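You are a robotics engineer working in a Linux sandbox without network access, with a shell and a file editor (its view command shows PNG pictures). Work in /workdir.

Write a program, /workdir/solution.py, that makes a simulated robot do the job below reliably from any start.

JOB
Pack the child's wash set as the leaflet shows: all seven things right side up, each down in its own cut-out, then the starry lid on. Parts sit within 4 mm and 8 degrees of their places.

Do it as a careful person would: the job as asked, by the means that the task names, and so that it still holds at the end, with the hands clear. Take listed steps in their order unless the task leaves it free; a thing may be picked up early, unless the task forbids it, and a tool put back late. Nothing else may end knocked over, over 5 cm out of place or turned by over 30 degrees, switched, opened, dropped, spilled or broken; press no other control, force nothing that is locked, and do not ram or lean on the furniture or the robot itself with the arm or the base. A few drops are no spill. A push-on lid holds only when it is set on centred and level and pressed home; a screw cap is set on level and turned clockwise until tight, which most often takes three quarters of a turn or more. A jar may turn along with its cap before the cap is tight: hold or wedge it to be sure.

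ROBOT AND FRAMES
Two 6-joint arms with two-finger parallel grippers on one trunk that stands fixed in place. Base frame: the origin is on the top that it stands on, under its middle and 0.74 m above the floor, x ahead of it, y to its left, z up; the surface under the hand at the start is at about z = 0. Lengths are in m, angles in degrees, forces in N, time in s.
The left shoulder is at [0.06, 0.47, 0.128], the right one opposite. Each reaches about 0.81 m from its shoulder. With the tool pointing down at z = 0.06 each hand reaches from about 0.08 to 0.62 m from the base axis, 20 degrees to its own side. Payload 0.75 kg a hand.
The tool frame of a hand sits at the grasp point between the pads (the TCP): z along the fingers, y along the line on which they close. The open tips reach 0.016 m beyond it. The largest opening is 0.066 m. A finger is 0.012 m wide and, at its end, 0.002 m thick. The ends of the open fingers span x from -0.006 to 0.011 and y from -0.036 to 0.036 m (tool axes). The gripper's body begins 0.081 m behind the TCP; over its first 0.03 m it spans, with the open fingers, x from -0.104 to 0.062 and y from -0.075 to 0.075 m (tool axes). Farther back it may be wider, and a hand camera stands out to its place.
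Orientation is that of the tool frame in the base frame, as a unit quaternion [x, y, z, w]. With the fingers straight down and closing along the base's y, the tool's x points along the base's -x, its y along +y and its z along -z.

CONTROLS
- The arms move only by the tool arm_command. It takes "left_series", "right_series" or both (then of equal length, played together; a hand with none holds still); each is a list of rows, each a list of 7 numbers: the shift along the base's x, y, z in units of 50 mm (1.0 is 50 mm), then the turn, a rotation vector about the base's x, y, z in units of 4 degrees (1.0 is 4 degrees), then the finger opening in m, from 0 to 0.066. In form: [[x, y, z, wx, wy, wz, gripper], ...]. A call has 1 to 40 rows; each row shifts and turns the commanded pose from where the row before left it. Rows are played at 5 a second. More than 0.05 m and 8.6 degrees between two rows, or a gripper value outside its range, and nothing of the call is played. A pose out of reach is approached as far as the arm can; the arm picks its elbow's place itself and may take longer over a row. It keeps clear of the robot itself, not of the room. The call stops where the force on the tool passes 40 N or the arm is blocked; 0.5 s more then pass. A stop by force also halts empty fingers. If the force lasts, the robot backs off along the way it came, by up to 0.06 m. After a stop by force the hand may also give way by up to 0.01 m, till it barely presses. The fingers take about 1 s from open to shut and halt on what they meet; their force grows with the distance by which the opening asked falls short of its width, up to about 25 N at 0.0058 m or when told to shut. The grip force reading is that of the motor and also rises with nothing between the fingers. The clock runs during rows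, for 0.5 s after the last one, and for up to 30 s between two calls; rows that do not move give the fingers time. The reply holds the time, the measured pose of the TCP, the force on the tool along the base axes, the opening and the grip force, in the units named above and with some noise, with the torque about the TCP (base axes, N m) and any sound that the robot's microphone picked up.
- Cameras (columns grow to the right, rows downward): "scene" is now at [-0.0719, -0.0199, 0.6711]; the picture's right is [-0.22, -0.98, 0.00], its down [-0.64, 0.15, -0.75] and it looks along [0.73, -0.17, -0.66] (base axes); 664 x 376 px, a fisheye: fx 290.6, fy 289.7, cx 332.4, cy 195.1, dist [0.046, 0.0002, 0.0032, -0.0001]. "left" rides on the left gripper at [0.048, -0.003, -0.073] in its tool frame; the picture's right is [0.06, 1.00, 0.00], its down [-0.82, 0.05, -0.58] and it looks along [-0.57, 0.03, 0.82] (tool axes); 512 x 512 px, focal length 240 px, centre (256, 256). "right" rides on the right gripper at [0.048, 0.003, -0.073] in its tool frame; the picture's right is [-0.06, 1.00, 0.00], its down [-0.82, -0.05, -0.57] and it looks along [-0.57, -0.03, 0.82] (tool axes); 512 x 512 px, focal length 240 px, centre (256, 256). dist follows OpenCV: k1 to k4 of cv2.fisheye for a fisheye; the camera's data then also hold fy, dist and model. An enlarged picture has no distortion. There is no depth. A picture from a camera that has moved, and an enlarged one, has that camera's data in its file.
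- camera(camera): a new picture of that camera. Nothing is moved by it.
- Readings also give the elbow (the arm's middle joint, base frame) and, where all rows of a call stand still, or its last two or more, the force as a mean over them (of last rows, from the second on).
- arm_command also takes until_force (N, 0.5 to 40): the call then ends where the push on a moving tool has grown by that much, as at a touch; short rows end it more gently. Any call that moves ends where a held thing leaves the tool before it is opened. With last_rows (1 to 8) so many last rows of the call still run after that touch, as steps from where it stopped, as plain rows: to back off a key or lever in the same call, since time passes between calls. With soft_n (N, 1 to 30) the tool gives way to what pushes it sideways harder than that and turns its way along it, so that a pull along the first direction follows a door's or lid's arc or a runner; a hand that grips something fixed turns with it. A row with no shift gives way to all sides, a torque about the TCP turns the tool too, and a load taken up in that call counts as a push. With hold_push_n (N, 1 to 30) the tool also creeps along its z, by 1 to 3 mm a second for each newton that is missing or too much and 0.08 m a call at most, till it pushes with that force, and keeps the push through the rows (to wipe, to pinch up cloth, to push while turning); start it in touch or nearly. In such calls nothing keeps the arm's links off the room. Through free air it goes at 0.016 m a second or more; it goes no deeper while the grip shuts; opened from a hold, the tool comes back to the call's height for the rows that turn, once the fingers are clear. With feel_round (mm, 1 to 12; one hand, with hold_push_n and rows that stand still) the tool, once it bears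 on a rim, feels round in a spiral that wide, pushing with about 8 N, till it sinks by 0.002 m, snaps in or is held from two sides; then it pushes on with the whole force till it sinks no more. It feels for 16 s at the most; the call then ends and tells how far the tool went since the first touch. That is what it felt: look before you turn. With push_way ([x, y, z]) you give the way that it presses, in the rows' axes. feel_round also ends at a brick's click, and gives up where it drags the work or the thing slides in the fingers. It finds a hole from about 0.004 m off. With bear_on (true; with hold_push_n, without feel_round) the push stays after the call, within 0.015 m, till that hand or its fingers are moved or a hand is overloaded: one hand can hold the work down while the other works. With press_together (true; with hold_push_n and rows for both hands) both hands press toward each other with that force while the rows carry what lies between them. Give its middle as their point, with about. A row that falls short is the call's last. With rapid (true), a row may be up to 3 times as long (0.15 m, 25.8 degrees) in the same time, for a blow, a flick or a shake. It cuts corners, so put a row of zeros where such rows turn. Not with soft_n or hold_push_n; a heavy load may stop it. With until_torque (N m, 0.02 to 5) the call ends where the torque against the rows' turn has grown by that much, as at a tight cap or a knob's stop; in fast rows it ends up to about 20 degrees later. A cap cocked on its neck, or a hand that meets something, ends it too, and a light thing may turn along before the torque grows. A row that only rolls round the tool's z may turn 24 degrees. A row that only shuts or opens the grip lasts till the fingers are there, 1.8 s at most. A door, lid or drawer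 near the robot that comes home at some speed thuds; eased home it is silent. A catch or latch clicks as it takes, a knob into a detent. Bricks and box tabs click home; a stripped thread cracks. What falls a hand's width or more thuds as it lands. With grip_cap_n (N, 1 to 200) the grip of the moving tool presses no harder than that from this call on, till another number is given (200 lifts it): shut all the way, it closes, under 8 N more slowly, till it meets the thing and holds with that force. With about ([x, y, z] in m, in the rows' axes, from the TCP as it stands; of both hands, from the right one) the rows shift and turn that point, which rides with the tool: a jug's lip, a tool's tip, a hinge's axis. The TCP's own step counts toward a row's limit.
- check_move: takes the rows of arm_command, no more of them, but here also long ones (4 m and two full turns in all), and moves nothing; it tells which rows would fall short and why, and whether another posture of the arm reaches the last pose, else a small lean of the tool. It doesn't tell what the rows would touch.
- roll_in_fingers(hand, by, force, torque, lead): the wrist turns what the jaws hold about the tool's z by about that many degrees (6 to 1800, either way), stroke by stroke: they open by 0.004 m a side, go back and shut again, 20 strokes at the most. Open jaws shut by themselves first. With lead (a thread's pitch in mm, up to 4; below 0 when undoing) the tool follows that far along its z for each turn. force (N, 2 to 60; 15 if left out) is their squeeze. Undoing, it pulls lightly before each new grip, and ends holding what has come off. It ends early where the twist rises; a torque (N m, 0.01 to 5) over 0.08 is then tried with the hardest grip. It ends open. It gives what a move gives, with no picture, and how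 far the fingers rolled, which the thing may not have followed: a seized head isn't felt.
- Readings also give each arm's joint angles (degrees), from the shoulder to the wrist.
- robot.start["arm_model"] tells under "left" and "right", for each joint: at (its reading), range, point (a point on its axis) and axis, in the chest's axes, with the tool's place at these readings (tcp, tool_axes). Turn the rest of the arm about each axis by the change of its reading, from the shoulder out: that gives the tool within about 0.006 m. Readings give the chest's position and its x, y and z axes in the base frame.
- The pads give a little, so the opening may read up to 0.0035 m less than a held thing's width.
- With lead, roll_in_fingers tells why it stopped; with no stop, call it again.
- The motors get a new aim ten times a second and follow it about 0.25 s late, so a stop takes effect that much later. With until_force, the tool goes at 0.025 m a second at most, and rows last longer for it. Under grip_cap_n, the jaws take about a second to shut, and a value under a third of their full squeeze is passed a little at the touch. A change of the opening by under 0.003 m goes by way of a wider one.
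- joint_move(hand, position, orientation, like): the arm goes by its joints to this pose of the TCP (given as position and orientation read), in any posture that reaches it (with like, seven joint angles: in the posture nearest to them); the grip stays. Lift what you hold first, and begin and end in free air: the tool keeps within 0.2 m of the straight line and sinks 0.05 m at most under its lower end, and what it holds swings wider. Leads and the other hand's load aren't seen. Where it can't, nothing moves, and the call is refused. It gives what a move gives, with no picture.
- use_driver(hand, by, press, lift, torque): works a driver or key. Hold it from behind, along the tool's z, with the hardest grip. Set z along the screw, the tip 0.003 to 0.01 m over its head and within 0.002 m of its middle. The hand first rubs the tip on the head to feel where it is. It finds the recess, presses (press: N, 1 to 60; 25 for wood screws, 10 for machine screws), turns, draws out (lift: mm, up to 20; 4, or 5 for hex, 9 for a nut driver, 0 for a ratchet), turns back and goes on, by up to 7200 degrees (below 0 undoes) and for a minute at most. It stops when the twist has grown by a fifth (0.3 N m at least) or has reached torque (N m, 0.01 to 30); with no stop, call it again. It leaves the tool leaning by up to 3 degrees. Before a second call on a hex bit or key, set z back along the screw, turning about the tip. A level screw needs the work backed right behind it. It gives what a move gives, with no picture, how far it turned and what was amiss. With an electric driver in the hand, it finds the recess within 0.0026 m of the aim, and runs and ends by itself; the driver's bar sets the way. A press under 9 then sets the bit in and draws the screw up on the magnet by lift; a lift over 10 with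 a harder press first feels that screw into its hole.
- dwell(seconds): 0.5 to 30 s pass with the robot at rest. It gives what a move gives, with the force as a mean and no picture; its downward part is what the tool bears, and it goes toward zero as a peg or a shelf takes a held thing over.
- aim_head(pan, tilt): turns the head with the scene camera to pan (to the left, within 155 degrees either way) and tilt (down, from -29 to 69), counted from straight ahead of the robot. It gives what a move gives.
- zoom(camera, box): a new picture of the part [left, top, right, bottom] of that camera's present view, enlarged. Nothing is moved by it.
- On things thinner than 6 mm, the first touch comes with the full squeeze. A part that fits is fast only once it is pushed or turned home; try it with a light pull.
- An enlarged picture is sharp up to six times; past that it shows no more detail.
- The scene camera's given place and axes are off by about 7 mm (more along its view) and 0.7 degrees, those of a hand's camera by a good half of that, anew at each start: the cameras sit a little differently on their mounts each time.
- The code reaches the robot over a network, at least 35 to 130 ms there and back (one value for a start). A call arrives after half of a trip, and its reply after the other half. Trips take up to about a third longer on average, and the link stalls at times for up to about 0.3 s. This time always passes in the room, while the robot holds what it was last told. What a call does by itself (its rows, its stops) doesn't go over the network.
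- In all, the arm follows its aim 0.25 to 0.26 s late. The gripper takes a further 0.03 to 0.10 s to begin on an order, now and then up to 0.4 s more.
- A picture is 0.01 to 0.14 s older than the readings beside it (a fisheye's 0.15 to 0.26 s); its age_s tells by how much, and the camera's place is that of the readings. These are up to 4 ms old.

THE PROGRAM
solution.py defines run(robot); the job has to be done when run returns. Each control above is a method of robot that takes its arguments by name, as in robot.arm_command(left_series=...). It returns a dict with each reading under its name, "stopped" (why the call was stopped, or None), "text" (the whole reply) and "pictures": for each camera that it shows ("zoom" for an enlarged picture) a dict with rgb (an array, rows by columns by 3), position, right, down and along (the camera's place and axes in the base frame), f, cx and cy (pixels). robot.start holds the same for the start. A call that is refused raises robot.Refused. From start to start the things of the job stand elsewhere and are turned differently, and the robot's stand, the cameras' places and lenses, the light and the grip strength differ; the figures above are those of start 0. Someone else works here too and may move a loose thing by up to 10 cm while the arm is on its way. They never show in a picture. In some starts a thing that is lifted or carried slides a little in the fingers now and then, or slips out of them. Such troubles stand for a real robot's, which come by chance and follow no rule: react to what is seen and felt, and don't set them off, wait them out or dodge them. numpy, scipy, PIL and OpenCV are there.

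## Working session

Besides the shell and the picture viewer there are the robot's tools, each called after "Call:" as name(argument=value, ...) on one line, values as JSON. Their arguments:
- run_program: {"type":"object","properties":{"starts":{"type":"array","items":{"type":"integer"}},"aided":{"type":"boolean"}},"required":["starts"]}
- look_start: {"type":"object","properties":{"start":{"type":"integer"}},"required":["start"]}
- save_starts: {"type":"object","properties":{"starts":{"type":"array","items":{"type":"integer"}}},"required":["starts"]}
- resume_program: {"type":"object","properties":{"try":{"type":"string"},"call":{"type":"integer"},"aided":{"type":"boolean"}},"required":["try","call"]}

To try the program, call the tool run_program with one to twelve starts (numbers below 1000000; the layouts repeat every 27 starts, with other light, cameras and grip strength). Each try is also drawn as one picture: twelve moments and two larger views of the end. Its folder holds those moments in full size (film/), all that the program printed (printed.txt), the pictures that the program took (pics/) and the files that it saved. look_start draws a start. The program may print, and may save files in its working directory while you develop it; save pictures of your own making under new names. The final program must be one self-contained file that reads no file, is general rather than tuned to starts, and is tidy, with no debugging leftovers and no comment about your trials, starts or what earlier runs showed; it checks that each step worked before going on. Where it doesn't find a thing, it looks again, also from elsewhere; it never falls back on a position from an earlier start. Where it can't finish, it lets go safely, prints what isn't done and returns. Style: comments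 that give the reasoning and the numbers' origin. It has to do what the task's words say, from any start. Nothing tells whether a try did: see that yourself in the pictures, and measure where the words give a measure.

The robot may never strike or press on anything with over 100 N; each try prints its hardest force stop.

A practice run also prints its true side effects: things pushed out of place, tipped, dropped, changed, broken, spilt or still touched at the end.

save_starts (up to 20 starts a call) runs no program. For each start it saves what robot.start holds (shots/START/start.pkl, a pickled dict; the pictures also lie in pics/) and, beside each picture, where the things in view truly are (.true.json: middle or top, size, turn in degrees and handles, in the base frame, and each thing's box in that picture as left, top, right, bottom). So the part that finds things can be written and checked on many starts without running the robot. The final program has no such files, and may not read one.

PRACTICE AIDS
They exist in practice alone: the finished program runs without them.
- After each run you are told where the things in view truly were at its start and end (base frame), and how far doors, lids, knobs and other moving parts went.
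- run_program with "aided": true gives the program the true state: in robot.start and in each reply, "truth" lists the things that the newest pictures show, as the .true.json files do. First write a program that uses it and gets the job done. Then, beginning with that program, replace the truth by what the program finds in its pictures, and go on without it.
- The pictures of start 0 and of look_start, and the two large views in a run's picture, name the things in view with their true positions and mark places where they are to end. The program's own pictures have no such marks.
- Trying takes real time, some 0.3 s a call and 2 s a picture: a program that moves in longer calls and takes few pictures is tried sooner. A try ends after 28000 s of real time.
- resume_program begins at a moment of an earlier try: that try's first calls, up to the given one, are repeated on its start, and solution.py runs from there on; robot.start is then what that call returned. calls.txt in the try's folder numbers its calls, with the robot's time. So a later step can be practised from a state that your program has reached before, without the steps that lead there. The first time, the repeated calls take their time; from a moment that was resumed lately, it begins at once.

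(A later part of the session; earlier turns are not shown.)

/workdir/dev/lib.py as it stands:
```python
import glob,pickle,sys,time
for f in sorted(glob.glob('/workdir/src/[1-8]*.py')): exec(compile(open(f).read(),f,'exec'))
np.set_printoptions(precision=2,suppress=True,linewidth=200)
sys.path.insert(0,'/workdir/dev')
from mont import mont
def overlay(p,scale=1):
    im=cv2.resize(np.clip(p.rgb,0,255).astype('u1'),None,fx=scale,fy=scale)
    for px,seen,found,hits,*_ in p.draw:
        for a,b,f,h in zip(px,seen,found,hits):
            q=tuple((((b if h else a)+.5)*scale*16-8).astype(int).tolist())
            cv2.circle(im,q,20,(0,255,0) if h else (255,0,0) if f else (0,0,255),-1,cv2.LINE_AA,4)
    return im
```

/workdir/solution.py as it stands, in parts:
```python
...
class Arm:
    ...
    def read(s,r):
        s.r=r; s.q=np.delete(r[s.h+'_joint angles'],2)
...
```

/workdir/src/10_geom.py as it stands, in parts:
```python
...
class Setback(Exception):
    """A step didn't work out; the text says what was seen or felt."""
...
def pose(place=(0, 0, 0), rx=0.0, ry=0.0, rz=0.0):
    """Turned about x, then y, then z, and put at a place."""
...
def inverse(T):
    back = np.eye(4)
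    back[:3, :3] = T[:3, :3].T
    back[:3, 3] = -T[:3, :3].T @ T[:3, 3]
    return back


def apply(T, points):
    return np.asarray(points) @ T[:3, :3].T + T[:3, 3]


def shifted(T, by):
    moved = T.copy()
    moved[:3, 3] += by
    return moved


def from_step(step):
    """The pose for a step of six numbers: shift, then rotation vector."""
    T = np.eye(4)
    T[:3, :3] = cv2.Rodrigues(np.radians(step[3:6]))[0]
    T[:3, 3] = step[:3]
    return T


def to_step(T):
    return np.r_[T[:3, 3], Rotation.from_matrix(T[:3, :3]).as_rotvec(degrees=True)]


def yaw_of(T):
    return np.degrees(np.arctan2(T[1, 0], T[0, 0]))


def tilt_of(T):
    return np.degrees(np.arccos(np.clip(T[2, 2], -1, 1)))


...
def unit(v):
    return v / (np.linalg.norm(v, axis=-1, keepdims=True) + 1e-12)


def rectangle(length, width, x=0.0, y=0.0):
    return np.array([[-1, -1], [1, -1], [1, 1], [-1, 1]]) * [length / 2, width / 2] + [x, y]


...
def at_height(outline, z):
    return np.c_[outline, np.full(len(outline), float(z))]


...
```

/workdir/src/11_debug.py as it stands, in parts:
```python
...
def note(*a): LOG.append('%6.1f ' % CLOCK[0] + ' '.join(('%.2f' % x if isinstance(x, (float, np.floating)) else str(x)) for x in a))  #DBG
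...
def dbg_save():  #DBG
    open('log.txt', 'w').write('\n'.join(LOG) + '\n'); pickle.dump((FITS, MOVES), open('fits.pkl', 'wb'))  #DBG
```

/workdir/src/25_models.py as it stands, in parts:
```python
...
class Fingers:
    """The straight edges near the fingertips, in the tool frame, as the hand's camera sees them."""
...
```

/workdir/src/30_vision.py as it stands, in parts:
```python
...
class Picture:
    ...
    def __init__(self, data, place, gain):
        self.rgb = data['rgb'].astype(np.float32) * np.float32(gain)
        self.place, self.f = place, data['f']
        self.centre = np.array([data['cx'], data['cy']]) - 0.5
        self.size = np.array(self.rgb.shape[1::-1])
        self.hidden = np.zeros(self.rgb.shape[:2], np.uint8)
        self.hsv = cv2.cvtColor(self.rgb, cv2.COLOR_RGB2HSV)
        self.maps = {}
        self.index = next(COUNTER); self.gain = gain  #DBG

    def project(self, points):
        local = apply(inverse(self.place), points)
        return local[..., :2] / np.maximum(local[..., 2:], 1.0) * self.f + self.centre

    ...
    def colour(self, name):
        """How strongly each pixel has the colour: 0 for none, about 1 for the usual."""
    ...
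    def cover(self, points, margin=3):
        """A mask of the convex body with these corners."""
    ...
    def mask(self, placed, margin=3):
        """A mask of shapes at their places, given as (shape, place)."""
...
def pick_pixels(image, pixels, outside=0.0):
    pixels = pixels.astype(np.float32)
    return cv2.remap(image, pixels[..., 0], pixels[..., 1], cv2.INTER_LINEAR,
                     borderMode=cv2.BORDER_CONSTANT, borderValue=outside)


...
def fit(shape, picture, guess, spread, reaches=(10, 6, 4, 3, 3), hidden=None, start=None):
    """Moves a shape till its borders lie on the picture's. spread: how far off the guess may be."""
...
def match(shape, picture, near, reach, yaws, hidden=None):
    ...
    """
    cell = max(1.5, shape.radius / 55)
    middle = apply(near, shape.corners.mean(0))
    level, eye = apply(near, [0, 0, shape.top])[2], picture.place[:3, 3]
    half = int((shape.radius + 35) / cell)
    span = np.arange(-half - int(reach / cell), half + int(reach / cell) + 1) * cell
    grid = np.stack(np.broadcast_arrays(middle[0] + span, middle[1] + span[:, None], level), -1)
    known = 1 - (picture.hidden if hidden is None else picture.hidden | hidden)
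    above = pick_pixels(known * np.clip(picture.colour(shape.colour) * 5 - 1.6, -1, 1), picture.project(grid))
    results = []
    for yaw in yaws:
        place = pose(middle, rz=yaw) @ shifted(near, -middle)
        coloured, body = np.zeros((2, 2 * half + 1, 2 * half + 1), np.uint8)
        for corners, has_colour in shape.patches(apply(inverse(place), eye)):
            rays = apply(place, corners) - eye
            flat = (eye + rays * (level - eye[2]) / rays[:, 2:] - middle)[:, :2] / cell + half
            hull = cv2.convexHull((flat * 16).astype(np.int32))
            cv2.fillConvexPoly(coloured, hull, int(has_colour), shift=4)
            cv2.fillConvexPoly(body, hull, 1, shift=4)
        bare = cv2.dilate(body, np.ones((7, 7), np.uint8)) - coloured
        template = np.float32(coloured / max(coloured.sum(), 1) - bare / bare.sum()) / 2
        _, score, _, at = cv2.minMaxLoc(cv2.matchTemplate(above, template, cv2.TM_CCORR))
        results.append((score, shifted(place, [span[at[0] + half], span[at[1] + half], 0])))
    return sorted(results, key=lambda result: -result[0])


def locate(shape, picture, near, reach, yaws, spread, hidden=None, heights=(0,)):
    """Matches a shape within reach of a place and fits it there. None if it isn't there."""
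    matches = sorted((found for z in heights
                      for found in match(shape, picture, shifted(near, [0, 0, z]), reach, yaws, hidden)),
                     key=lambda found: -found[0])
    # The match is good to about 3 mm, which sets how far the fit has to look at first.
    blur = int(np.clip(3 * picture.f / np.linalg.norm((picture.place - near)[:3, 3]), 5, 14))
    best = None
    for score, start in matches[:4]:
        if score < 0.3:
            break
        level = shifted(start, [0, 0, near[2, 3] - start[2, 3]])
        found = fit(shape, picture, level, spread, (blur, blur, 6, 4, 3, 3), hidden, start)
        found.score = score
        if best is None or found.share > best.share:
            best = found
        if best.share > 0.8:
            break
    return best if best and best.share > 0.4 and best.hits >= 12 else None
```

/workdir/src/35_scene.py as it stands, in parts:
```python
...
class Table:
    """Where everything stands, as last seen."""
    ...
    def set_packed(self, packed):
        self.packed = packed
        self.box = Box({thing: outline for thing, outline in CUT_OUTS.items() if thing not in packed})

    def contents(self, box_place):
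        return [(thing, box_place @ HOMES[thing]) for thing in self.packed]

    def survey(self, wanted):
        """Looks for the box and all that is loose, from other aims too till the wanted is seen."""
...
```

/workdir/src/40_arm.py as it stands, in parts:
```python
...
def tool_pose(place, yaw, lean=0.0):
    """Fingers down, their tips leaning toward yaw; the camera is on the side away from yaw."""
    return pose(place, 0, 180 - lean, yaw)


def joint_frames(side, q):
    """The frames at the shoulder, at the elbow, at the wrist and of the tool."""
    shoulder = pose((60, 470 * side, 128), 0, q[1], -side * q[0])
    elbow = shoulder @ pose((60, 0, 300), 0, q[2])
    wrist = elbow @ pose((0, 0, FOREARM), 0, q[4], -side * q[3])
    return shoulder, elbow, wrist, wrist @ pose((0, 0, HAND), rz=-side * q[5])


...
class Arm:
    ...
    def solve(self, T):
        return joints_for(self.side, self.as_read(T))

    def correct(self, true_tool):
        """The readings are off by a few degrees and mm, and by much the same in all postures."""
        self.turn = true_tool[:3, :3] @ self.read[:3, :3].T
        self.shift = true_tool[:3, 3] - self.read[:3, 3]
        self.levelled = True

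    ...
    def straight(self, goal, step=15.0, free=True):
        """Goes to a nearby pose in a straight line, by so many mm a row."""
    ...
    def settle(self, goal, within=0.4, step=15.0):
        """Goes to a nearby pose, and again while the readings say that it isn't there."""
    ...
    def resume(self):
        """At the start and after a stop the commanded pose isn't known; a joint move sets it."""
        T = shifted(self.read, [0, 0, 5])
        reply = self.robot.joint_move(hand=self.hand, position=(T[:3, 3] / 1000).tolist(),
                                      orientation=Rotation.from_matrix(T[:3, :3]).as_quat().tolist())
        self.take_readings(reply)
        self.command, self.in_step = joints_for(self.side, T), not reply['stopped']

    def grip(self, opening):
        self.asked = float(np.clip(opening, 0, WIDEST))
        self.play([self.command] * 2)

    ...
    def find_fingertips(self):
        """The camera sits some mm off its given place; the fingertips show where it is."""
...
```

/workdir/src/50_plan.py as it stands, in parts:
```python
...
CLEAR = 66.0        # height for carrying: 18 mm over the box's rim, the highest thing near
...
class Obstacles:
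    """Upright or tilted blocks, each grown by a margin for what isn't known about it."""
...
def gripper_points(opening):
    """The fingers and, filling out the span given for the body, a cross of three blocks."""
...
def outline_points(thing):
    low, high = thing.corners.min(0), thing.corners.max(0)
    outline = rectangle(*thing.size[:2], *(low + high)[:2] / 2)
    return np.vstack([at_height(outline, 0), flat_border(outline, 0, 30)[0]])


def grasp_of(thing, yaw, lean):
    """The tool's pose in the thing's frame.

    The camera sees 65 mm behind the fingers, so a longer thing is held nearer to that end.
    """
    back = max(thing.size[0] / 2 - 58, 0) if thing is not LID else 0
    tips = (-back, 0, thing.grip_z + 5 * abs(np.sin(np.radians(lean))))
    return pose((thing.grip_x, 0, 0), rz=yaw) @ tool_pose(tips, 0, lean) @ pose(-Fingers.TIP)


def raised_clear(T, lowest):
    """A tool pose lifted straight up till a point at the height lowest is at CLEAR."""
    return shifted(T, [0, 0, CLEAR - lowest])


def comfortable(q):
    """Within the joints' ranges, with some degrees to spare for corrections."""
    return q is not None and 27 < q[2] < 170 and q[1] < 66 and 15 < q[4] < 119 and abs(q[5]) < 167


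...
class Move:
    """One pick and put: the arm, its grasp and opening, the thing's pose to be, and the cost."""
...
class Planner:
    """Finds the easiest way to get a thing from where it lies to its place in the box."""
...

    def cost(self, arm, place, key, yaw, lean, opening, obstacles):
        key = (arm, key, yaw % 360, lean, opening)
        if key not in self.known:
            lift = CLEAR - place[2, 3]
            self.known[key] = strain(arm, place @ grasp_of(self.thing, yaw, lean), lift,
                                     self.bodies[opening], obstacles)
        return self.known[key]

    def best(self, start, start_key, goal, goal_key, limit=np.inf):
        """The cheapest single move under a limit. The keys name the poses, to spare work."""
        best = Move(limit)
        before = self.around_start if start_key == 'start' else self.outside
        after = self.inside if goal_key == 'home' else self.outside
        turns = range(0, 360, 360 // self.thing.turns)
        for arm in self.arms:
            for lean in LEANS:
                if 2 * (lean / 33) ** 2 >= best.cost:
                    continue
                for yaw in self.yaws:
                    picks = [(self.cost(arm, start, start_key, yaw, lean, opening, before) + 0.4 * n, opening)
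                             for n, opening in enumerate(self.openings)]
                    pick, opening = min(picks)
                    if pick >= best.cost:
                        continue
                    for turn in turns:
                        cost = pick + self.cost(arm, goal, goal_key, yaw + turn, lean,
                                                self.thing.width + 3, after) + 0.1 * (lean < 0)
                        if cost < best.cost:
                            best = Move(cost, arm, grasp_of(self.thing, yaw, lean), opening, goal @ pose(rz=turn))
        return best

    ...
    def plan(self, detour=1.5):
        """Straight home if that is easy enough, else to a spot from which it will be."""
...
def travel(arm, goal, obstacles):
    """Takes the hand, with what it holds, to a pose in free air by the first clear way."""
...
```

```bash
cd /workdir && python3 - <<'E'
s=open('src/50_plan.py').read()
s=s.replace('''def grasp_of(thing, yaw, lean):
    """The tool's pose in the thing's frame.
''','''def grasp_of(thing, yaw, lean, roll=0):
    """The tool's pose in the thing's frame: leaning along the thing, and rolled across it.
''').replace('''    return pose((thing.grip_x, 0, 0), rz=yaw) @ tool_pose(tips, 0, lean) @ pose(-Fingers.TIP)
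''','''    return (pose((thing.grip_x, 0, 0), rz=yaw) @ pose(tips, rx=roll) @ tool_pose((0, 0, 0), 0, lean)
            @ pose(-Fingers.TIP))
''').replace("thing.grip_z + 5 * abs(np.sin(np.radians(lean))))","thing.grip_z + 0.087 * abs(lean) + 0.15 * abs(roll))")
s=s.replace('''    def cost(self, arm, place, key, yaw, lean, opening, obstacles):
        key = (arm, key, yaw % 360, lean, opening)''','''    def cost(self, arm, place, key, yaw, lean, roll, opening, obstacles):
        key = (arm, key, yaw % 360, lean, roll, opening)''').replace("place @ grasp_of(self.thing, yaw, lean), lift,","place @ grasp_of(self.thing, yaw, lean, roll), lift,")
s=s.replace('''                    picks = [(self.cost(arm, start, start_key, yaw, lean, opening, before) + 0.4 * n, opening)
                             for n, opening in enumerate(self.openings)]
                    pick, opening = min(picks)
''','''                    pick, roll, opening = min(
                        (self.cost(arm, start, start_key, yaw, lean, roll, opening, before)
                         + 0.4 * narrow + abs(roll) / 10, roll, opening)
                        for roll in rolls for narrow, opening in enumerate(self.openings))
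''').replace("yaw + turn, lean,\n","yaw + turn, lean, 0,\n").replace("best = Move(cost, arm, grasp_of(self.thing, yaw, lean), opening, goal @ pose(rz=turn))","best = Move(cost, arm, grasp_of(self.thing, yaw, lean, roll), opening,\n                                        goal @ pose(rz=turn))")
s=s.replace('''        for arm in self.arms:
            for lean''','''        # A rolled grasp reaches farther but holds askew; it only serves to fetch a thing nearer.
        rolls = (0, 8, -8, 15, -15) if goal_key != 'home' and len(self.yaws) == 2 else (0,)
        for arm in self.arms:
            for lean''')
open('src/50_plan.py','w').write(s)

s=open('src/30_vision.py').read()
s=s.replace("hidden=None, heights=(0,)):\n    \"\"\"Matches a shape within reach of a place and fits it there. None if it isn't there.\"\"\"","hidden=None, heights=(0,), rough=3):\n    \"\"\"Matches a shape within reach of a place and fits it there. None if it isn't there.\n\n    rough: mm by which the match may be off, which sets how far the fit looks at first.\n    \"\"\"")
s=s.replace('''    # The match is good to about 3 mm, which sets how far the fit has to look at first.
    blur = int(np.clip(3 * picture.f / np.linalg.norm((picture.place - near)[:3, 3]), 5, 14))
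''','''    blur = int(np.clip(rough * picture.f / np.linalg.norm((picture.place - near)[:3, 3]), 6, 24))
''').replace("(blur, blur, 6, 4, 3, 3)","(blur, blur, blur // 2 + 3, 6, 4, 3, 3)")
s=s.replace('''    above = pick_pixels(known * np.clip(picture.colour(shape.colour) * 5 - 1.6, -1, 1), picture.project(grid))
''','''    above = pick_pixels(known * np.clip(picture.colour(shape.colour) * 5 - 1.6, -1, 1), picture.project(grid))
    known = pick_pixels(known, picture.project(grid))
''').replace('''        results.append((score, shifted''','''        shown = (abs(template) * known[at[1]:, at[0]:][:len(body), :len(body)]).sum()
        results.append((score / max(shown, 0.4), shifted''')
open('src/30_vision.py','w').write(s)

s=open('src/10_geom.py').read()
s=s.replace('''def yaw_of(T):''','''def spread_about(T, spread):
    """The covariance of steps that spread along and about the axes of the pose T."""
    axes = T[:3, :3]
    slopes = np.block([[axes, np.radians(np.cross(T[:3, 3], axes.T)).T], [np.zeros((3, 3)), axes]])
    return slopes @ np.diag(np.square(spread)) @ slopes.T


def yaw_of(T):''')
open('src/10_geom.py','w').write(s)
E
cat > src/60_job.py <<'E'


# --------------------------------------------------------------------------------------
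# The job
# --------------------------------------------------------------------------------------

NEAR = [6, 6, 6, 1.5, 1.5, 5]           # spread of a guess for a thing under the hand
TRACKED = [2, 2, 2, 0.5, 0.5, 0.5]      # and for one just seen, after a small move
GAP = 4.0                               # height over the edge at which a thing is lined up


def margin_round(shape, place, margin):
    """The corners of a block round a shape."""
    low, high = shape.corners.min(0), shape.corners.max(0)
    outline = rectangle(*(shape.size[:2] + 2 * margin), *(low + high)[:2] / 2)
    return apply(place, np.vstack([at_height(outline, 0), at_height(outline, high[2])]))


def misfit(thing, place, goal):
    """How far, sideways, the worst corner of a thing's foot is from where it should be."""
    corners = np.zeros((1, 3)) if thing.turns == ROUND else outline_points(thing)[:4]
    return abs(apply(inverse(goal) @ place, corners) - corners)[:, :2].max()


def tool_to_bring(arm, place, goal):
    """The tool pose that brings the held thing from a place to a goal.

    A slight tilt does no harm and isn't measured well, so it is left as it is.
    """
    step = to_step(inverse(place) @ goal)
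    step[3:5] *= abs(step[3:5]) > (0.3 if arm.held is LID else 1.2)
    step[5] *= arm.held.turns != ROUND
    return place @ from_step(step) @ inverse(place) @ arm.tool


class Job:
    def __init__(self, robot):
        self.robot, self.table = robot, Table(robot)
        self.arms = [Arm(robot, 'left'), Arm(robot, 'right')]
        self.lid_on = False

    # ---- getting ready

    def park(self, arm):
        """Up and to the side, where the head sees the whole table past it."""
        if not arm.in_step:
            arm.resume()
        goal = tool_pose((300, 400 * arm.side - 20, 300), 0)
        if np.linalg.norm((arm.tool - goal)[:3, 3]) > 30:
            travel(arm, goal, Obstacles(self.table))

    def level(self, arm):
        """Learns how far the arm's readings are off, from a view of the box."""
        box, place = self.table.box, self.table.box_place
        way = unit((place[:3, 3] - arm.shoulder) * [1, 1, 0])
        for back, height, lean in ((75, 200, 15), (150, 180, 25), (230, 160, 35), (300, 150, 40)):
            view = tool_pose(place[:3, 3] - back * way + [0, 0, height], np.degrees(np.arctan2(way[1], way[0])), lean)
            q = arm.solve(view)
            if not comfortable(q) or q[2] < 45:
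                continue
            arm.asked = WIDEST
            travel(arm, view, Obstacles(self.table))
            picture = arm.look()
            found = locate(box, picture, place, 60, range(-9, 10, 3), [15, 15, 15, 4, 4, 4],
                           picture.mask(self.table.contents(place), 12), (-10, 10), 20)
            note('level', arm.hand, found and (found.score, found.share, found.hits))  #DBG
            if found and found.share > 0.6:
                arm.correct(place @ inverse(found.place) @ arm.tool)
                note('   error', arm.shift, Rotation.from_matrix(arm.turn).as_rotvec(degrees=True))  #DBG
                return
        raise Setback(f"the {arm.hand} hand's camera doesn't find the box")

    # ---- picking up

    def sight(self, arm, thing, move):
        """Finds the thing under the hovering hand, provided that nobody has moved it."""
        expected = self.table.places[thing]
        picture = arm.look(margin_round(thing, expected, 35))
        yaws = [0] if thing.turns == ROUND else [half + by for half in range(0, 360, 360 // thing.turns)
                                                  for by in (-6, -3, 0, 3, 6)]
        found = locate(thing, picture, expected, 24, yaws, NEAR, heights=(-6, 0, 6))
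        note('sight', thing.name, found and (found.score, found.share, found.hits, to_step(inverse(expected) @ found.place)))  #DBG
        if not found or found.share < 0.5:
            raise Setback(f"the {thing.name} isn't where it was")
        if abs(yaw_of(inverse(expected) @ found.place)) > 90:       # a carton, the other way round
            move.grasp, move.goal = pose(rz=180) @ move.grasp, move.goal @ pose(rz=180)
        return found.place

    def track(self, arm, thing, place):
        """The thing's pose from a new picture, after a short move of the hand."""
        picture = arm.look(margin_round(thing, place, 10))
        found = fit(thing, picture, place, [3, 3, 3, 1, 1, 1], (12, 8, 5, 3, 3))
        note('track', thing.name, found.share, found.hits, to_step(inverse(place) @ found.place))  #DBG
        if found.share < 0.4:
            raise Setback(f'I lost sight of the {thing.name}')
        return found.place

    def pick(self, thing, move):
        arm, expected = move.arm, self.table.places[thing]
        arm.asked = move.opening
        hover = raised_clear(expected @ move.grasp, expected[2, 3])
        travel(arm, hover, Obstacles(self.table))
        place = self.sight(arm, thing, move)
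        # First to just over the thing, then round it, with a fresh look at each height.
        for height in (thing.size[2] - thing.grip_z + 6, 0):
            goal = shifted(place @ move.grasp, [0, 0, height])
            arm.settle(goal, 1.2)
            place = self.track(arm, thing, place)
        goal = place @ move.grasp
        if np.linalg.norm((goal - arm.tool)[:3, 3]) > 1.5:
            arm.settle(goal, 1.0)
        hold = inverse(arm.tool) @ place
        arm.grip(0)
        note('gripped', thing.name, arm.opening, to_step(move.grasp @ hold))  #DBG
        if not -5 < arm.opening - thing.width < 4:      # the pads give by up to 3.5 mm
            raise Setback(f'the fingers closed to {arm.opening:.0f} mm on the {thing.name}')
        arm.held, arm.hold = thing, shifted(hold, [0, -apply(hold, [thing.grip_x, 0, thing.grip_z])[1], 0])
        arm.straight(shifted(arm.tool, [0, 0, CLEAR - expected[2, 3]]), free=False)
        self.check_grip(arm)
        if thing is not LID:
            self.find_held(arm, arm.look(margin_round(thing, arm.tool @ arm.hold, 12)), 4)

    def check_grip(self, arm):
        if arm.opening < arm.held.width - 6:
            raise Setback(f'the {arm.held.name} slipped out of the fingers')

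    def find_held(self, arm, picture, doubt):
        """The held thing's pose. It may have slid between the pads, or swung about them."""
        thing, guess = arm.held, arm.tool @ arm.hold
        tips = inverse(arm.hold) @ pose(Fingers.TIP)
        spread = spread_about(tips, np.multiply(doubt, [1, 0.4, 1, 0.8, 1.5, 0.5]))
        best = fit(thing, picture, guess, spread, (12, 8, 5, 3, 3))
        slides = [pose((x, 0, z), ry=swing) for swing in (0, -10, 10, -22, 22)
                  for z in (0, 5) for x in (0, -6, 6)]
        for slide in slides if best.share < 0.7 else []:
            found = fit(thing, picture, guess, spread_about(tips, [8, 2, 8, 6, 20, 3]),
                        (14, 10, 6, 4, 3, 3), start=guess @ tips @ slide @ inverse(tips))
            if found.share > best.share + 0.08:
                best = found
            if best.share > 0.8:
                break
        note('held', thing.name, best.share, best.hits, to_step(inverse(guess) @ best.place), 'sd', np.sqrt(np.diag(best.covariance)), arm.opening)  #DBG
        if best.share < 0.35:
            raise Setback(f"I can't make out the {thing.name} in the fingers")
        arm.hold = inverse(arm.tool) @ best.place
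        return best.place

    # ---- putting down

    def carry(self, arm, goal):
        travel(arm, raised_clear(goal, goal[2, 3]) @ inverse(arm.hold), Obstacles(self.table, [arm.held]))
        self.check_grip(arm)

    def let_go(self, arm, room):
        """Opens by so many mm and rises till the fingertips are clear of everything."""
        width = arm.held.width if arm.held else arm.opening
        arm.held = None
        arm.grip(max(width + room, arm.asked))
        tips = apply(arm.tool, Fingers.TIP)[2]
        if tips < CLEAR + 20:
            arm.straight(shifted(arm.tool, [0, 0, max(CLEAR + 8 - tips, 30)]), free=False)

    def put_on_table(self, arm, goal):
        thing = arm.held
        self.carry(arm, goal)
        if thing is not LID:
            self.find_held(arm, arm.look(margin_round(thing, arm.tool @ arm.hold, 12)), 2)
        # The table's height under the hand is known to some 6 mm only. The arm is soft, at
        # 0.5 N a mm, so aiming that much too low sets the thing down gently.
        arm.settle(shifted(goal, [0, 0, 14]) @ inverse(arm.hold), 2)
        arm.straight(shifted(goal, [0, 0, -6]) @ inverse(arm.hold), 5, free=False)
        self.table.places[thing] = goal
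        self.let_go(arm, 10)

    def see_both(self, arm, box_place, home):
        """The held thing and the box, from one picture, so that the camera's errors cancel."""
        thing, table = arm.held, self.table
        picture = arm.look(np.vstack([margin_round(thing, arm.tool @ arm.hold, 10),
                                      margin_round(thing, box_place @ home, 60)]))
        place = self.find_held(arm, picture, 1)
        hidden = picture.mask([(thing, place)] + table.contents(box_place), 5)
        found = fit(table.box, picture, box_place, spread_about(home, TRACKED), (10, 6, 4, 3, 3), hidden)
        note('box', found.share, found.hits, to_step(inverse(box_place @ home) @ found.place @ home), 'sd', np.sqrt(np.diag(found.covariance)))  #DBG
        if found.share < 0.35:
            raise Setback('I lost sight of the box')
        return place, found.place

    def lower_into(self, arm, see, box_place, home, depth):
        """Lines the held thing up just over its place and lowers it; again if it catches."""
        thing = arm.held
        place = arm.tool @ arm.hold
        over = home @ pose((0, 0, depth + GAP))
        for attempt in range(5):
            for look in range(7):
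                goal = tool_to_bring(arm, place, box_place @ over)
                if look or attempt:
                    arm.settle(goal)
                else:           # the first move is a long one, and so is aimed a little high
                    arm.settle(shifted(goal, [0, 0, 3]), 1.0)
                self.check_grip(arm)
                place, box_place = see(arm, box_place, home)
                height = (inverse(box_place @ over) @ place)[2, 3]
                note('  lined', misfit(thing, place, box_place @ over), to_step(inverse(box_place @ over) @ place))  #DBG
                if misfit(thing, place, box_place @ over) < 0.5 + 0.1 * look and height < 2.5:
                    break
            arm.straight(tool_to_bring(arm, place, box_place @ home), 4, free=False)
            place, box_place = see(arm, box_place, home)
            left = apply(inverse(box_place @ home) @ place, outline_points(thing))[:, 2].max()
            note('  lowered', left, to_step(inverse(box_place @ home) @ place), arm.force)  #DBG
            if left < depth - 4:
                if left > 2.5:
                    arm.straight(shifted(arm.tool, [0, 0, -left]), 4, free=False)
                return box_place
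            arm.straight(shifted(arm.tool, [0, 0, GAP + max(depth - left, 0)]), 4, free=False)
            place, box_place = see(arm, box_place, home)
        raise Setback(f"the {thing.name} doesn't go down into its place")

    def put_in_box(self, arm, goal):
        thing, table = arm.held, self.table
        home = inverse(table.box_place) @ goal
        self.carry(arm, goal)
        picture = arm.look()
        place = self.find_held(arm, picture, 2)
        found = locate(table.box, picture, table.box_place, 30, (-4, -2, 0, 2, 4), NEAR,
                       picture.mask([(thing, place)] + table.contents(table.box_place), 6), (-5, 5), 8)
        note('box sight', found and (found.score, found.share, found.hits, to_step(inverse(table.box_place) @ found.place)))  #DBG
        if not found or found.share < 0.5:
            raise Setback("the box isn't where it was")
        box_place = self.lower_into(arm, self.see_both, found.place, home, Box.INSERT - Box.FLOOR)
        self.let_go(arm, 4)     # the box's wall leaves some fingers no more room than this
        self.check_seat(arm, thing, box_place, home)

    def check_seat(self, arm, thing, box_place, home):
        table = self.table
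        picture = arm.look(margin_round(thing, box_place @ home, 90))
        hidden = picture.mask([(thing, box_place @ home)] + table.contents(box_place), 6)
        box_place = fit(table.box, picture, box_place, NEAR, (12, 8, 5, 3, 3), hidden).place
        found = fit(thing, picture, box_place @ home, [2, 2, 4, 2, 2, 2], (10, 8, 5, 3, 3))
        off = inverse(box_place @ home) @ found.place
        note('seat', thing.name, found.share, found.hits, to_step(off))  #DBG
        if found.share < 0.35 or np.linalg.norm(off[:3, 3]) > 4 or tilt_of(off) > 5:
            raise Setback(f"the {thing.name} isn't down in its cut-out")
        table.set_packed(table.packed + [thing])
        del table.places[thing]

    # ---- the lid: it hides the box from the hand, so the head does the looking

    def see_lid(self, arm, box_place, home):
        table, guess = self.table, arm.tool @ arm.hold
        picture = table.head.look(np.vstack([margin_round(LID, guess, 15), margin_round(table.box, box_place, 15)]))
        picture.hidden |= arm_mask(picture, arm)
        beneath = picture.mask([(table.box, box_place)], 3) & (1 - picture.cover(apply(guess, LID.solids[0].corners[4:]), 0))
        found = fit(LID, picture, guess, [6, 6, 6, 2, 2, 2], (12, 8, 5, 3, 3), beneath)
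        if found.share < 0.6:
            found = locate(LID, picture, guess, 30, range(-9, 10, 3), [6, 6, 10, 5, 5, 4], beneath, (-8, 8), 10)
        if not found:
            raise Setback('I lost sight of the lid')
        arm.hold = inverse(arm.tool) @ found.place
        box = fit(table.box, picture, box_place, [2, 2, 0.05, 0.02, 0.02, 1], (8, 5, 3, 3),
                  picture.mask([(LID, found.place)], 8))
        note('lid', found.share, found.hits, to_step(inverse(guess) @ found.place), 'box', box.share, box.hits, to_step(inverse(box_place) @ box.place))  #DBG
        if box.share < 0.4:
            raise Setback("the box isn't where it was")
        return found.place, box.place

    def look_at_box(self):
        """The box's pose as exactly as the head can tell it."""
        table = self.table
        picture = table.head.look(margin_round(table.box, table.box_place, 15))
        found = fit(table.box, picture, table.box_place, ON_TABLE, (8, 5, 3, 3),
                    picture.mask(table.contents(table.box_place)))
        note('box close', found.share, found.hits, to_step(inverse(table.box_place) @ found.place))  #DBG
        return found.place

    def put_lid_on(self, arm, goal, box_place):
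        self.carry(arm, goal)
        self.see_lid(arm, box_place, HOMES[LID])
        box_place = self.lower_into(arm, self.see_lid, box_place, HOMES[LID], Box.RIM - HOMES[LID][2, 3])
        self.table.places[LID] = box_place @ HOMES[LID]
        self.let_go(arm, 16)
        self.park(arm)
        self.check_lid(box_place)

    def check_lid(self, box_place):
        table = self.table
        picture = table.head.look(margin_round(LID, box_place @ HOMES[LID], 25))
        lid = fit(LID, picture, box_place @ HOMES[LID], [3, 3, 6, 2, 2, 1], (10, 8, 5, 3, 3))
        box = fit(table.box, picture, box_place, [3, 3, 0.05, 0.02, 0.02, 1], (8, 5, 3, 3),
                  picture.mask([(LID, lid.place)], 8))
        off = inverse(box.place @ HOMES[LID]) @ lid.place
        note('lid seat', lid.share, box.share, to_step(off))  #DBG
        if lid.share < 0.4 or np.linalg.norm(off[:3, 3]) > 4 or tilt_of(off) > 1.5:
            raise Setback("the lid isn't down on the box")
        self.lid_on = True

    # ---- the whole

    def done(self, thing):
        return self.lid_on if thing is LID else thing in self.table.packed

    def advance(self, thing):
        """One look over the table and one move of the thing: home, or to where it can go home from."""
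        for arm in self.arms:
            self.park(arm)
        self.table.survey(thing)
        box_place = self.look_at_box() if thing is LID else None
        move = Planner(self.table, self.arms, thing).plan()
        if not move.arm.levelled:
            self.level(move.arm)
            move = Planner(self.table, [arm for arm in self.arms], thing).plan()
            if not move.arm.levelled:
                self.level(move.arm)
        note('MOVE', thing.name, move.arm.hand, move.cost, move.final, 'lean', 180 - tilt_of(move.grasp), 'opening', move.opening)  #DBG
        self.pick(thing, move)
        if not move.final:
            self.put_on_table(move.arm, move.goal)
        elif thing is LID:
            self.put_lid_on(move.arm, move.goal, box_place)
        else:
            self.put_in_box(move.arm, move.goal)

    def make_safe(self):
        """After a setback: sets down what is still held, and gets the hands clear of the table."""
        for arm in self.arms:
            try:
                if not arm.in_step:
                    arm.resume()
                if arm.held and arm.opening > arm.held.width - 6:
                    foot = (arm.tool @ arm.hold)[2, 3]
                    arm.straight(shifted(arm.tool, [0, 0, max(CLEAR - foot, 0)]), free=False)
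                    self.put_on_table(arm, self.table.places[arm.held])
                elif apply(arm.tool, Fingers.TIP)[2] < CLEAR:
                    arm.held = None
                    self.let_go(arm, 4)
                arm.held = None
            except (Setback, self.robot.Refused) as trouble:
                print(f'While getting clear: {trouble}.')

    def run(self):
        for arm in self.arms:
            self.park(arm)
            arm.find_fingertips()
        for thing in THINGS + [LID]:
            for _ in range(6):
                try:
                    self.advance(thing)
                except (Setback, self.robot.Refused) as trouble:
                    print(f'Setback: {trouble}.')
                    note('SETBACK', trouble)  #DBG
                    self.make_safe()
                if self.done(thing):
                    break
            else:
                break
        for arm in self.arms:
            self.park(arm)
        undone = [thing.name for thing in THINGS + [LID] if not self.done(thing)]
        print('Not done: ' + ', '.join(undone) + '.' if undone else 'The set is packed and the lid is on.')


def arm_mask(picture, arm):
    """What the gripper and forearm hide from the head."""
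    _, elbow, wrist, _ = joint_frames(arm.side, arm.joints)
    cube = np.vstack([at_height(rectangle(90, 90), z) for z in (-45, 45)])
    elbow, wrist = elbow[:3, 3] + cube, wrist[:3, 3] + cube
    gripper = apply(arm.tool, gripper_points(arm.opening))
    return (picture.cover(gripper, 5) | picture.cover(np.vstack([elbow, wrist]))
            | picture.cover(np.vstack([wrist, apply(arm.tool, cube - [0, 0, 130])])))
E
cat > src/90_run.py <<'E'


def run(robot):
    try:  #DBG
        Job(robot).run()  #DBG
    finally:  #DBG
        print('time', CLOCK[0]); dbg_save()  #DBG
    return  #DBG
    Job(robot).run()
E
cat > dev/build.py <<'E'
import glob,sys
final='final' in sys.argv
t=''.join(open(f).read() for f in sorted(glob.glob('/workdir/src/*.py')))
if final: t=''.join(l for l in t.splitlines(True) if '#DBG' not in l)
open('/workdir/solution.py','w').write(t); compile(t,'solution.py','exec'); print(len(t.splitlines()),'lines')
E
sed -i 's/self.index = next(COUNTER); self.gain = gain  #DBG/self.index = next(COUNTER); self.gain = gain  #DBG/' src/30_vision.py
python3 dev/build.py; export OMP_NUM_THREADS=1; timeout 500 python3 tmp/t9.py 12 13 16; python3 -m pyflakes solution.py 2>&1 | head
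```

```text
1624 lines
12 r+16/2.0>r+0/0.6  l+30/1.9  l+0/0.1  l+16/0.9  l+0/0.2  l+0/0.1  l-8/0.6  r+0/0.1 8s
13 l+0/1.5>l+0/0.6  l-8/0.4  l+0/0.1  l+0/0.2  l+0/0.2  l+0/0.1  r+24/1.5  r+8/0.2 7s
16 l+0/0.6  l+8/0.7  l+0/0.1  l-16/1.8n>r+0/0.1  l+0/1.2>r+0/0.3  l+16/0.7  l+0/0.2>r+0/0.2  r+0/0.1 21s
python3.13: No module named pyflakes
```

```bash
cd /workdir; ls; wc -l src/*.py dev/*.py; cat src/10_geom.py src/11_debug.py
```

```text
dev
pics
runs
shots
solution.py
src
start0
tmp
  113 src/10_geom.py
   10 src/11_debug.py
  113 src/20_shapes.py
  140 src/25_models.py
  224 src/30_vision.py
  188 src/35_scene.py
  201 src/40_arm.py
  258 src/50_plan.py
  368 src/60_job.py
    9 src/90_run.py
   22 dev/base.py
    5 dev/build.py
   42 dev/core0.py
   22 dev/kin.py
   12 dev/lib.py
    7 dev/mont.py
 1734 total
import cv2
import numpy as np
from scipy.spatial.transform import Rotation


class Setback(Exception):
    """A step didn't work out; the text says what was seen or felt."""


# --------------------------------------------------------------------------------------
# Poses: 4 x 4 matrices. Lengths are in mm and angles in degrees throughout.
# --------------------------------------------------------------------------------------

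def pose(place=(0, 0, 0), rx=0.0, ry=0.0, rz=0.0):
    """Turned about x, then y, then z, and put at a place."""
    angles = np.radians([rx, ry, rz])
    (ca, cb, cc), (sa, sb, sc) = np.cos(angles), np.sin(angles)
    return np.array([[cc * cb, cc * sb * sa - sc * ca, cc * sb * ca + sc * sa, place[0]],
                     [sc * cb, sc * sb * sa + cc * ca, sc * sb * ca - cc * sa, place[1]],
                     [-sb, cb * sa, cb * ca, place[2]],
                     [0, 0, 0, 1.0]])


def inverse(T):
    back = np.eye(4)
    back[:3, :3] = T[:3, :3].T
    back[:3, 3] = -T[:3, :3].T @ T[:3, 3]
    return back


def apply(T, points):
    return np.asarray(points) @ T[:3, :3].T + T[:3, 3]


def shifted(T, by):
    moved = T.copy()
    moved[:3, 3] += by
    return moved


def from_step(step):
    """The pose for a step of six numbers: shift, then rotation vector."""
    T = np.eye(4)
    T[:3, :3] = cv2.Rodrigues(np.radians(step[3:6]))[0]
    T[:3, 3] = step[:3]
    return T


def to_step(T):
    return np.r_[T[:3, 3], Rotation.from_matrix(T[:3, :3]).as_rotvec(degrees=True)]


def spread_about(T, spread):
    """The covariance of steps that spread along and about the axes of the pose T."""
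    axes = T[:3, :3]
    slopes = np.block([[axes, np.radians(np.cross(T[:3, 3], axes.T)).T], [np.zeros((3, 3)), axes]])
    return slopes @ np.diag(np.square(spread)) @ slopes.T


def yaw_of(T):
    return np.degrees(np.arctan2(T[1, 0], T[0, 0]))


def tilt_of(T):
    return np.degrees(np.arccos(np.clip(T[2, 2], -1, 1)))


def wrap(angle):
    return (angle + 180) % 360 - 180


def unit(v):
    return v / (np.linalg.norm(v, axis=-1, keepdims=True) + 1e-12)


def rectangle(length, width, x=0.0, y=0.0):
    return np.array([[-1, -1], [1, -1], [1, 1], [-1, 1]]) * [length / 2, width / 2] + [x, y]


def circle(diameter, x=0.0, y=0.0, sides=32):
    """A polygon whose flats lie on the circle."""
    a = (np.arange(sides) + 0.5) * 2 * np.pi / sides
    return np.c_[np.cos(a), np.sin(a)] * diameter / 2 / np.cos(np.pi / sides) + [x, y]


def mirrored(half):
    """The outline of which the half with y < 0 is given, from -x to +x."""
    half = np.array(half, float)
    return np.vstack([half, half[::-1] * [1, -1]])


def at_height(outline, z):
    return np.c_[outline, np.full(len(outline), float(z))]


def side_normals(outline):
    """Outward normals of the sides of an anticlockwise outline."""
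    along = unit(np.roll(outline, -1, 0) - outline)
    return np.c_[along[:, 1], -along[:, 0]]


def grown(outline, by):
    after = side_normals(outline)
    before = np.roll(after, 1, 0)
    return outline + by * (after + before) / (1 + (after * before).sum(1))[:, None]


def sample_lines(starts, ends, spacing):
    """Points spread over straight lines, their directions, and the line that each is on."""
    counts = np.maximum(1, (np.linalg.norm(ends - starts, axis=1) / spacing).astype(int))
    line = np.repeat(np.arange(len(starts)), counts)
    part = np.concatenate([(np.arange(n) + 1) / (n + 1) for n in counts])[:, None]
    return starts[line] + (ends - starts)[line] * part, unit(ends - starts)[line], line
import itertools, pickle, time  #DBG
np.set_printoptions(precision=2, suppress=True, linewidth=220)  #DBG
COUNTER = itertools.count(); FITS = []; LOG = []; CLOCK = [0.0]; MOVES = []  #DBG
def note(*a): LOG.append('%6.1f ' % CLOCK[0] + ' '.join(('%.2f' % x if isinstance(x, (float, np.floating)) else str(x)) for x in a))  #DBG
def dbg_fit(shape, p, guess, spread, reaches, hidden, start, r, draw):  #DBG
    if getattr(p, 'draw', None) is not None: p.draw.append(draw)  #DBG
    FITS.append(dict(name=shape.name, index=p.index, place=p.place.copy(), gain=p.gain, guess=guess, spread=spread, reaches=reaches, start=start, t=CLOCK[0], cuts=[t.name for t in getattr(shape, 'cut_outs', ())],  #DBG
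                     hidden=cv2.imencode('.png', hidden)[1], result=r.place, share=r.share, hits=r.hits, cov=r.covariance, draw=draw))  #DBG
def dbg_save():  #DBG
    open('log.txt', 'w').write('\n'.join(LOG) + '\n'); pickle.dump((FITS, MOVES), open('fits.pkl', 'wb'))  #DBG
```

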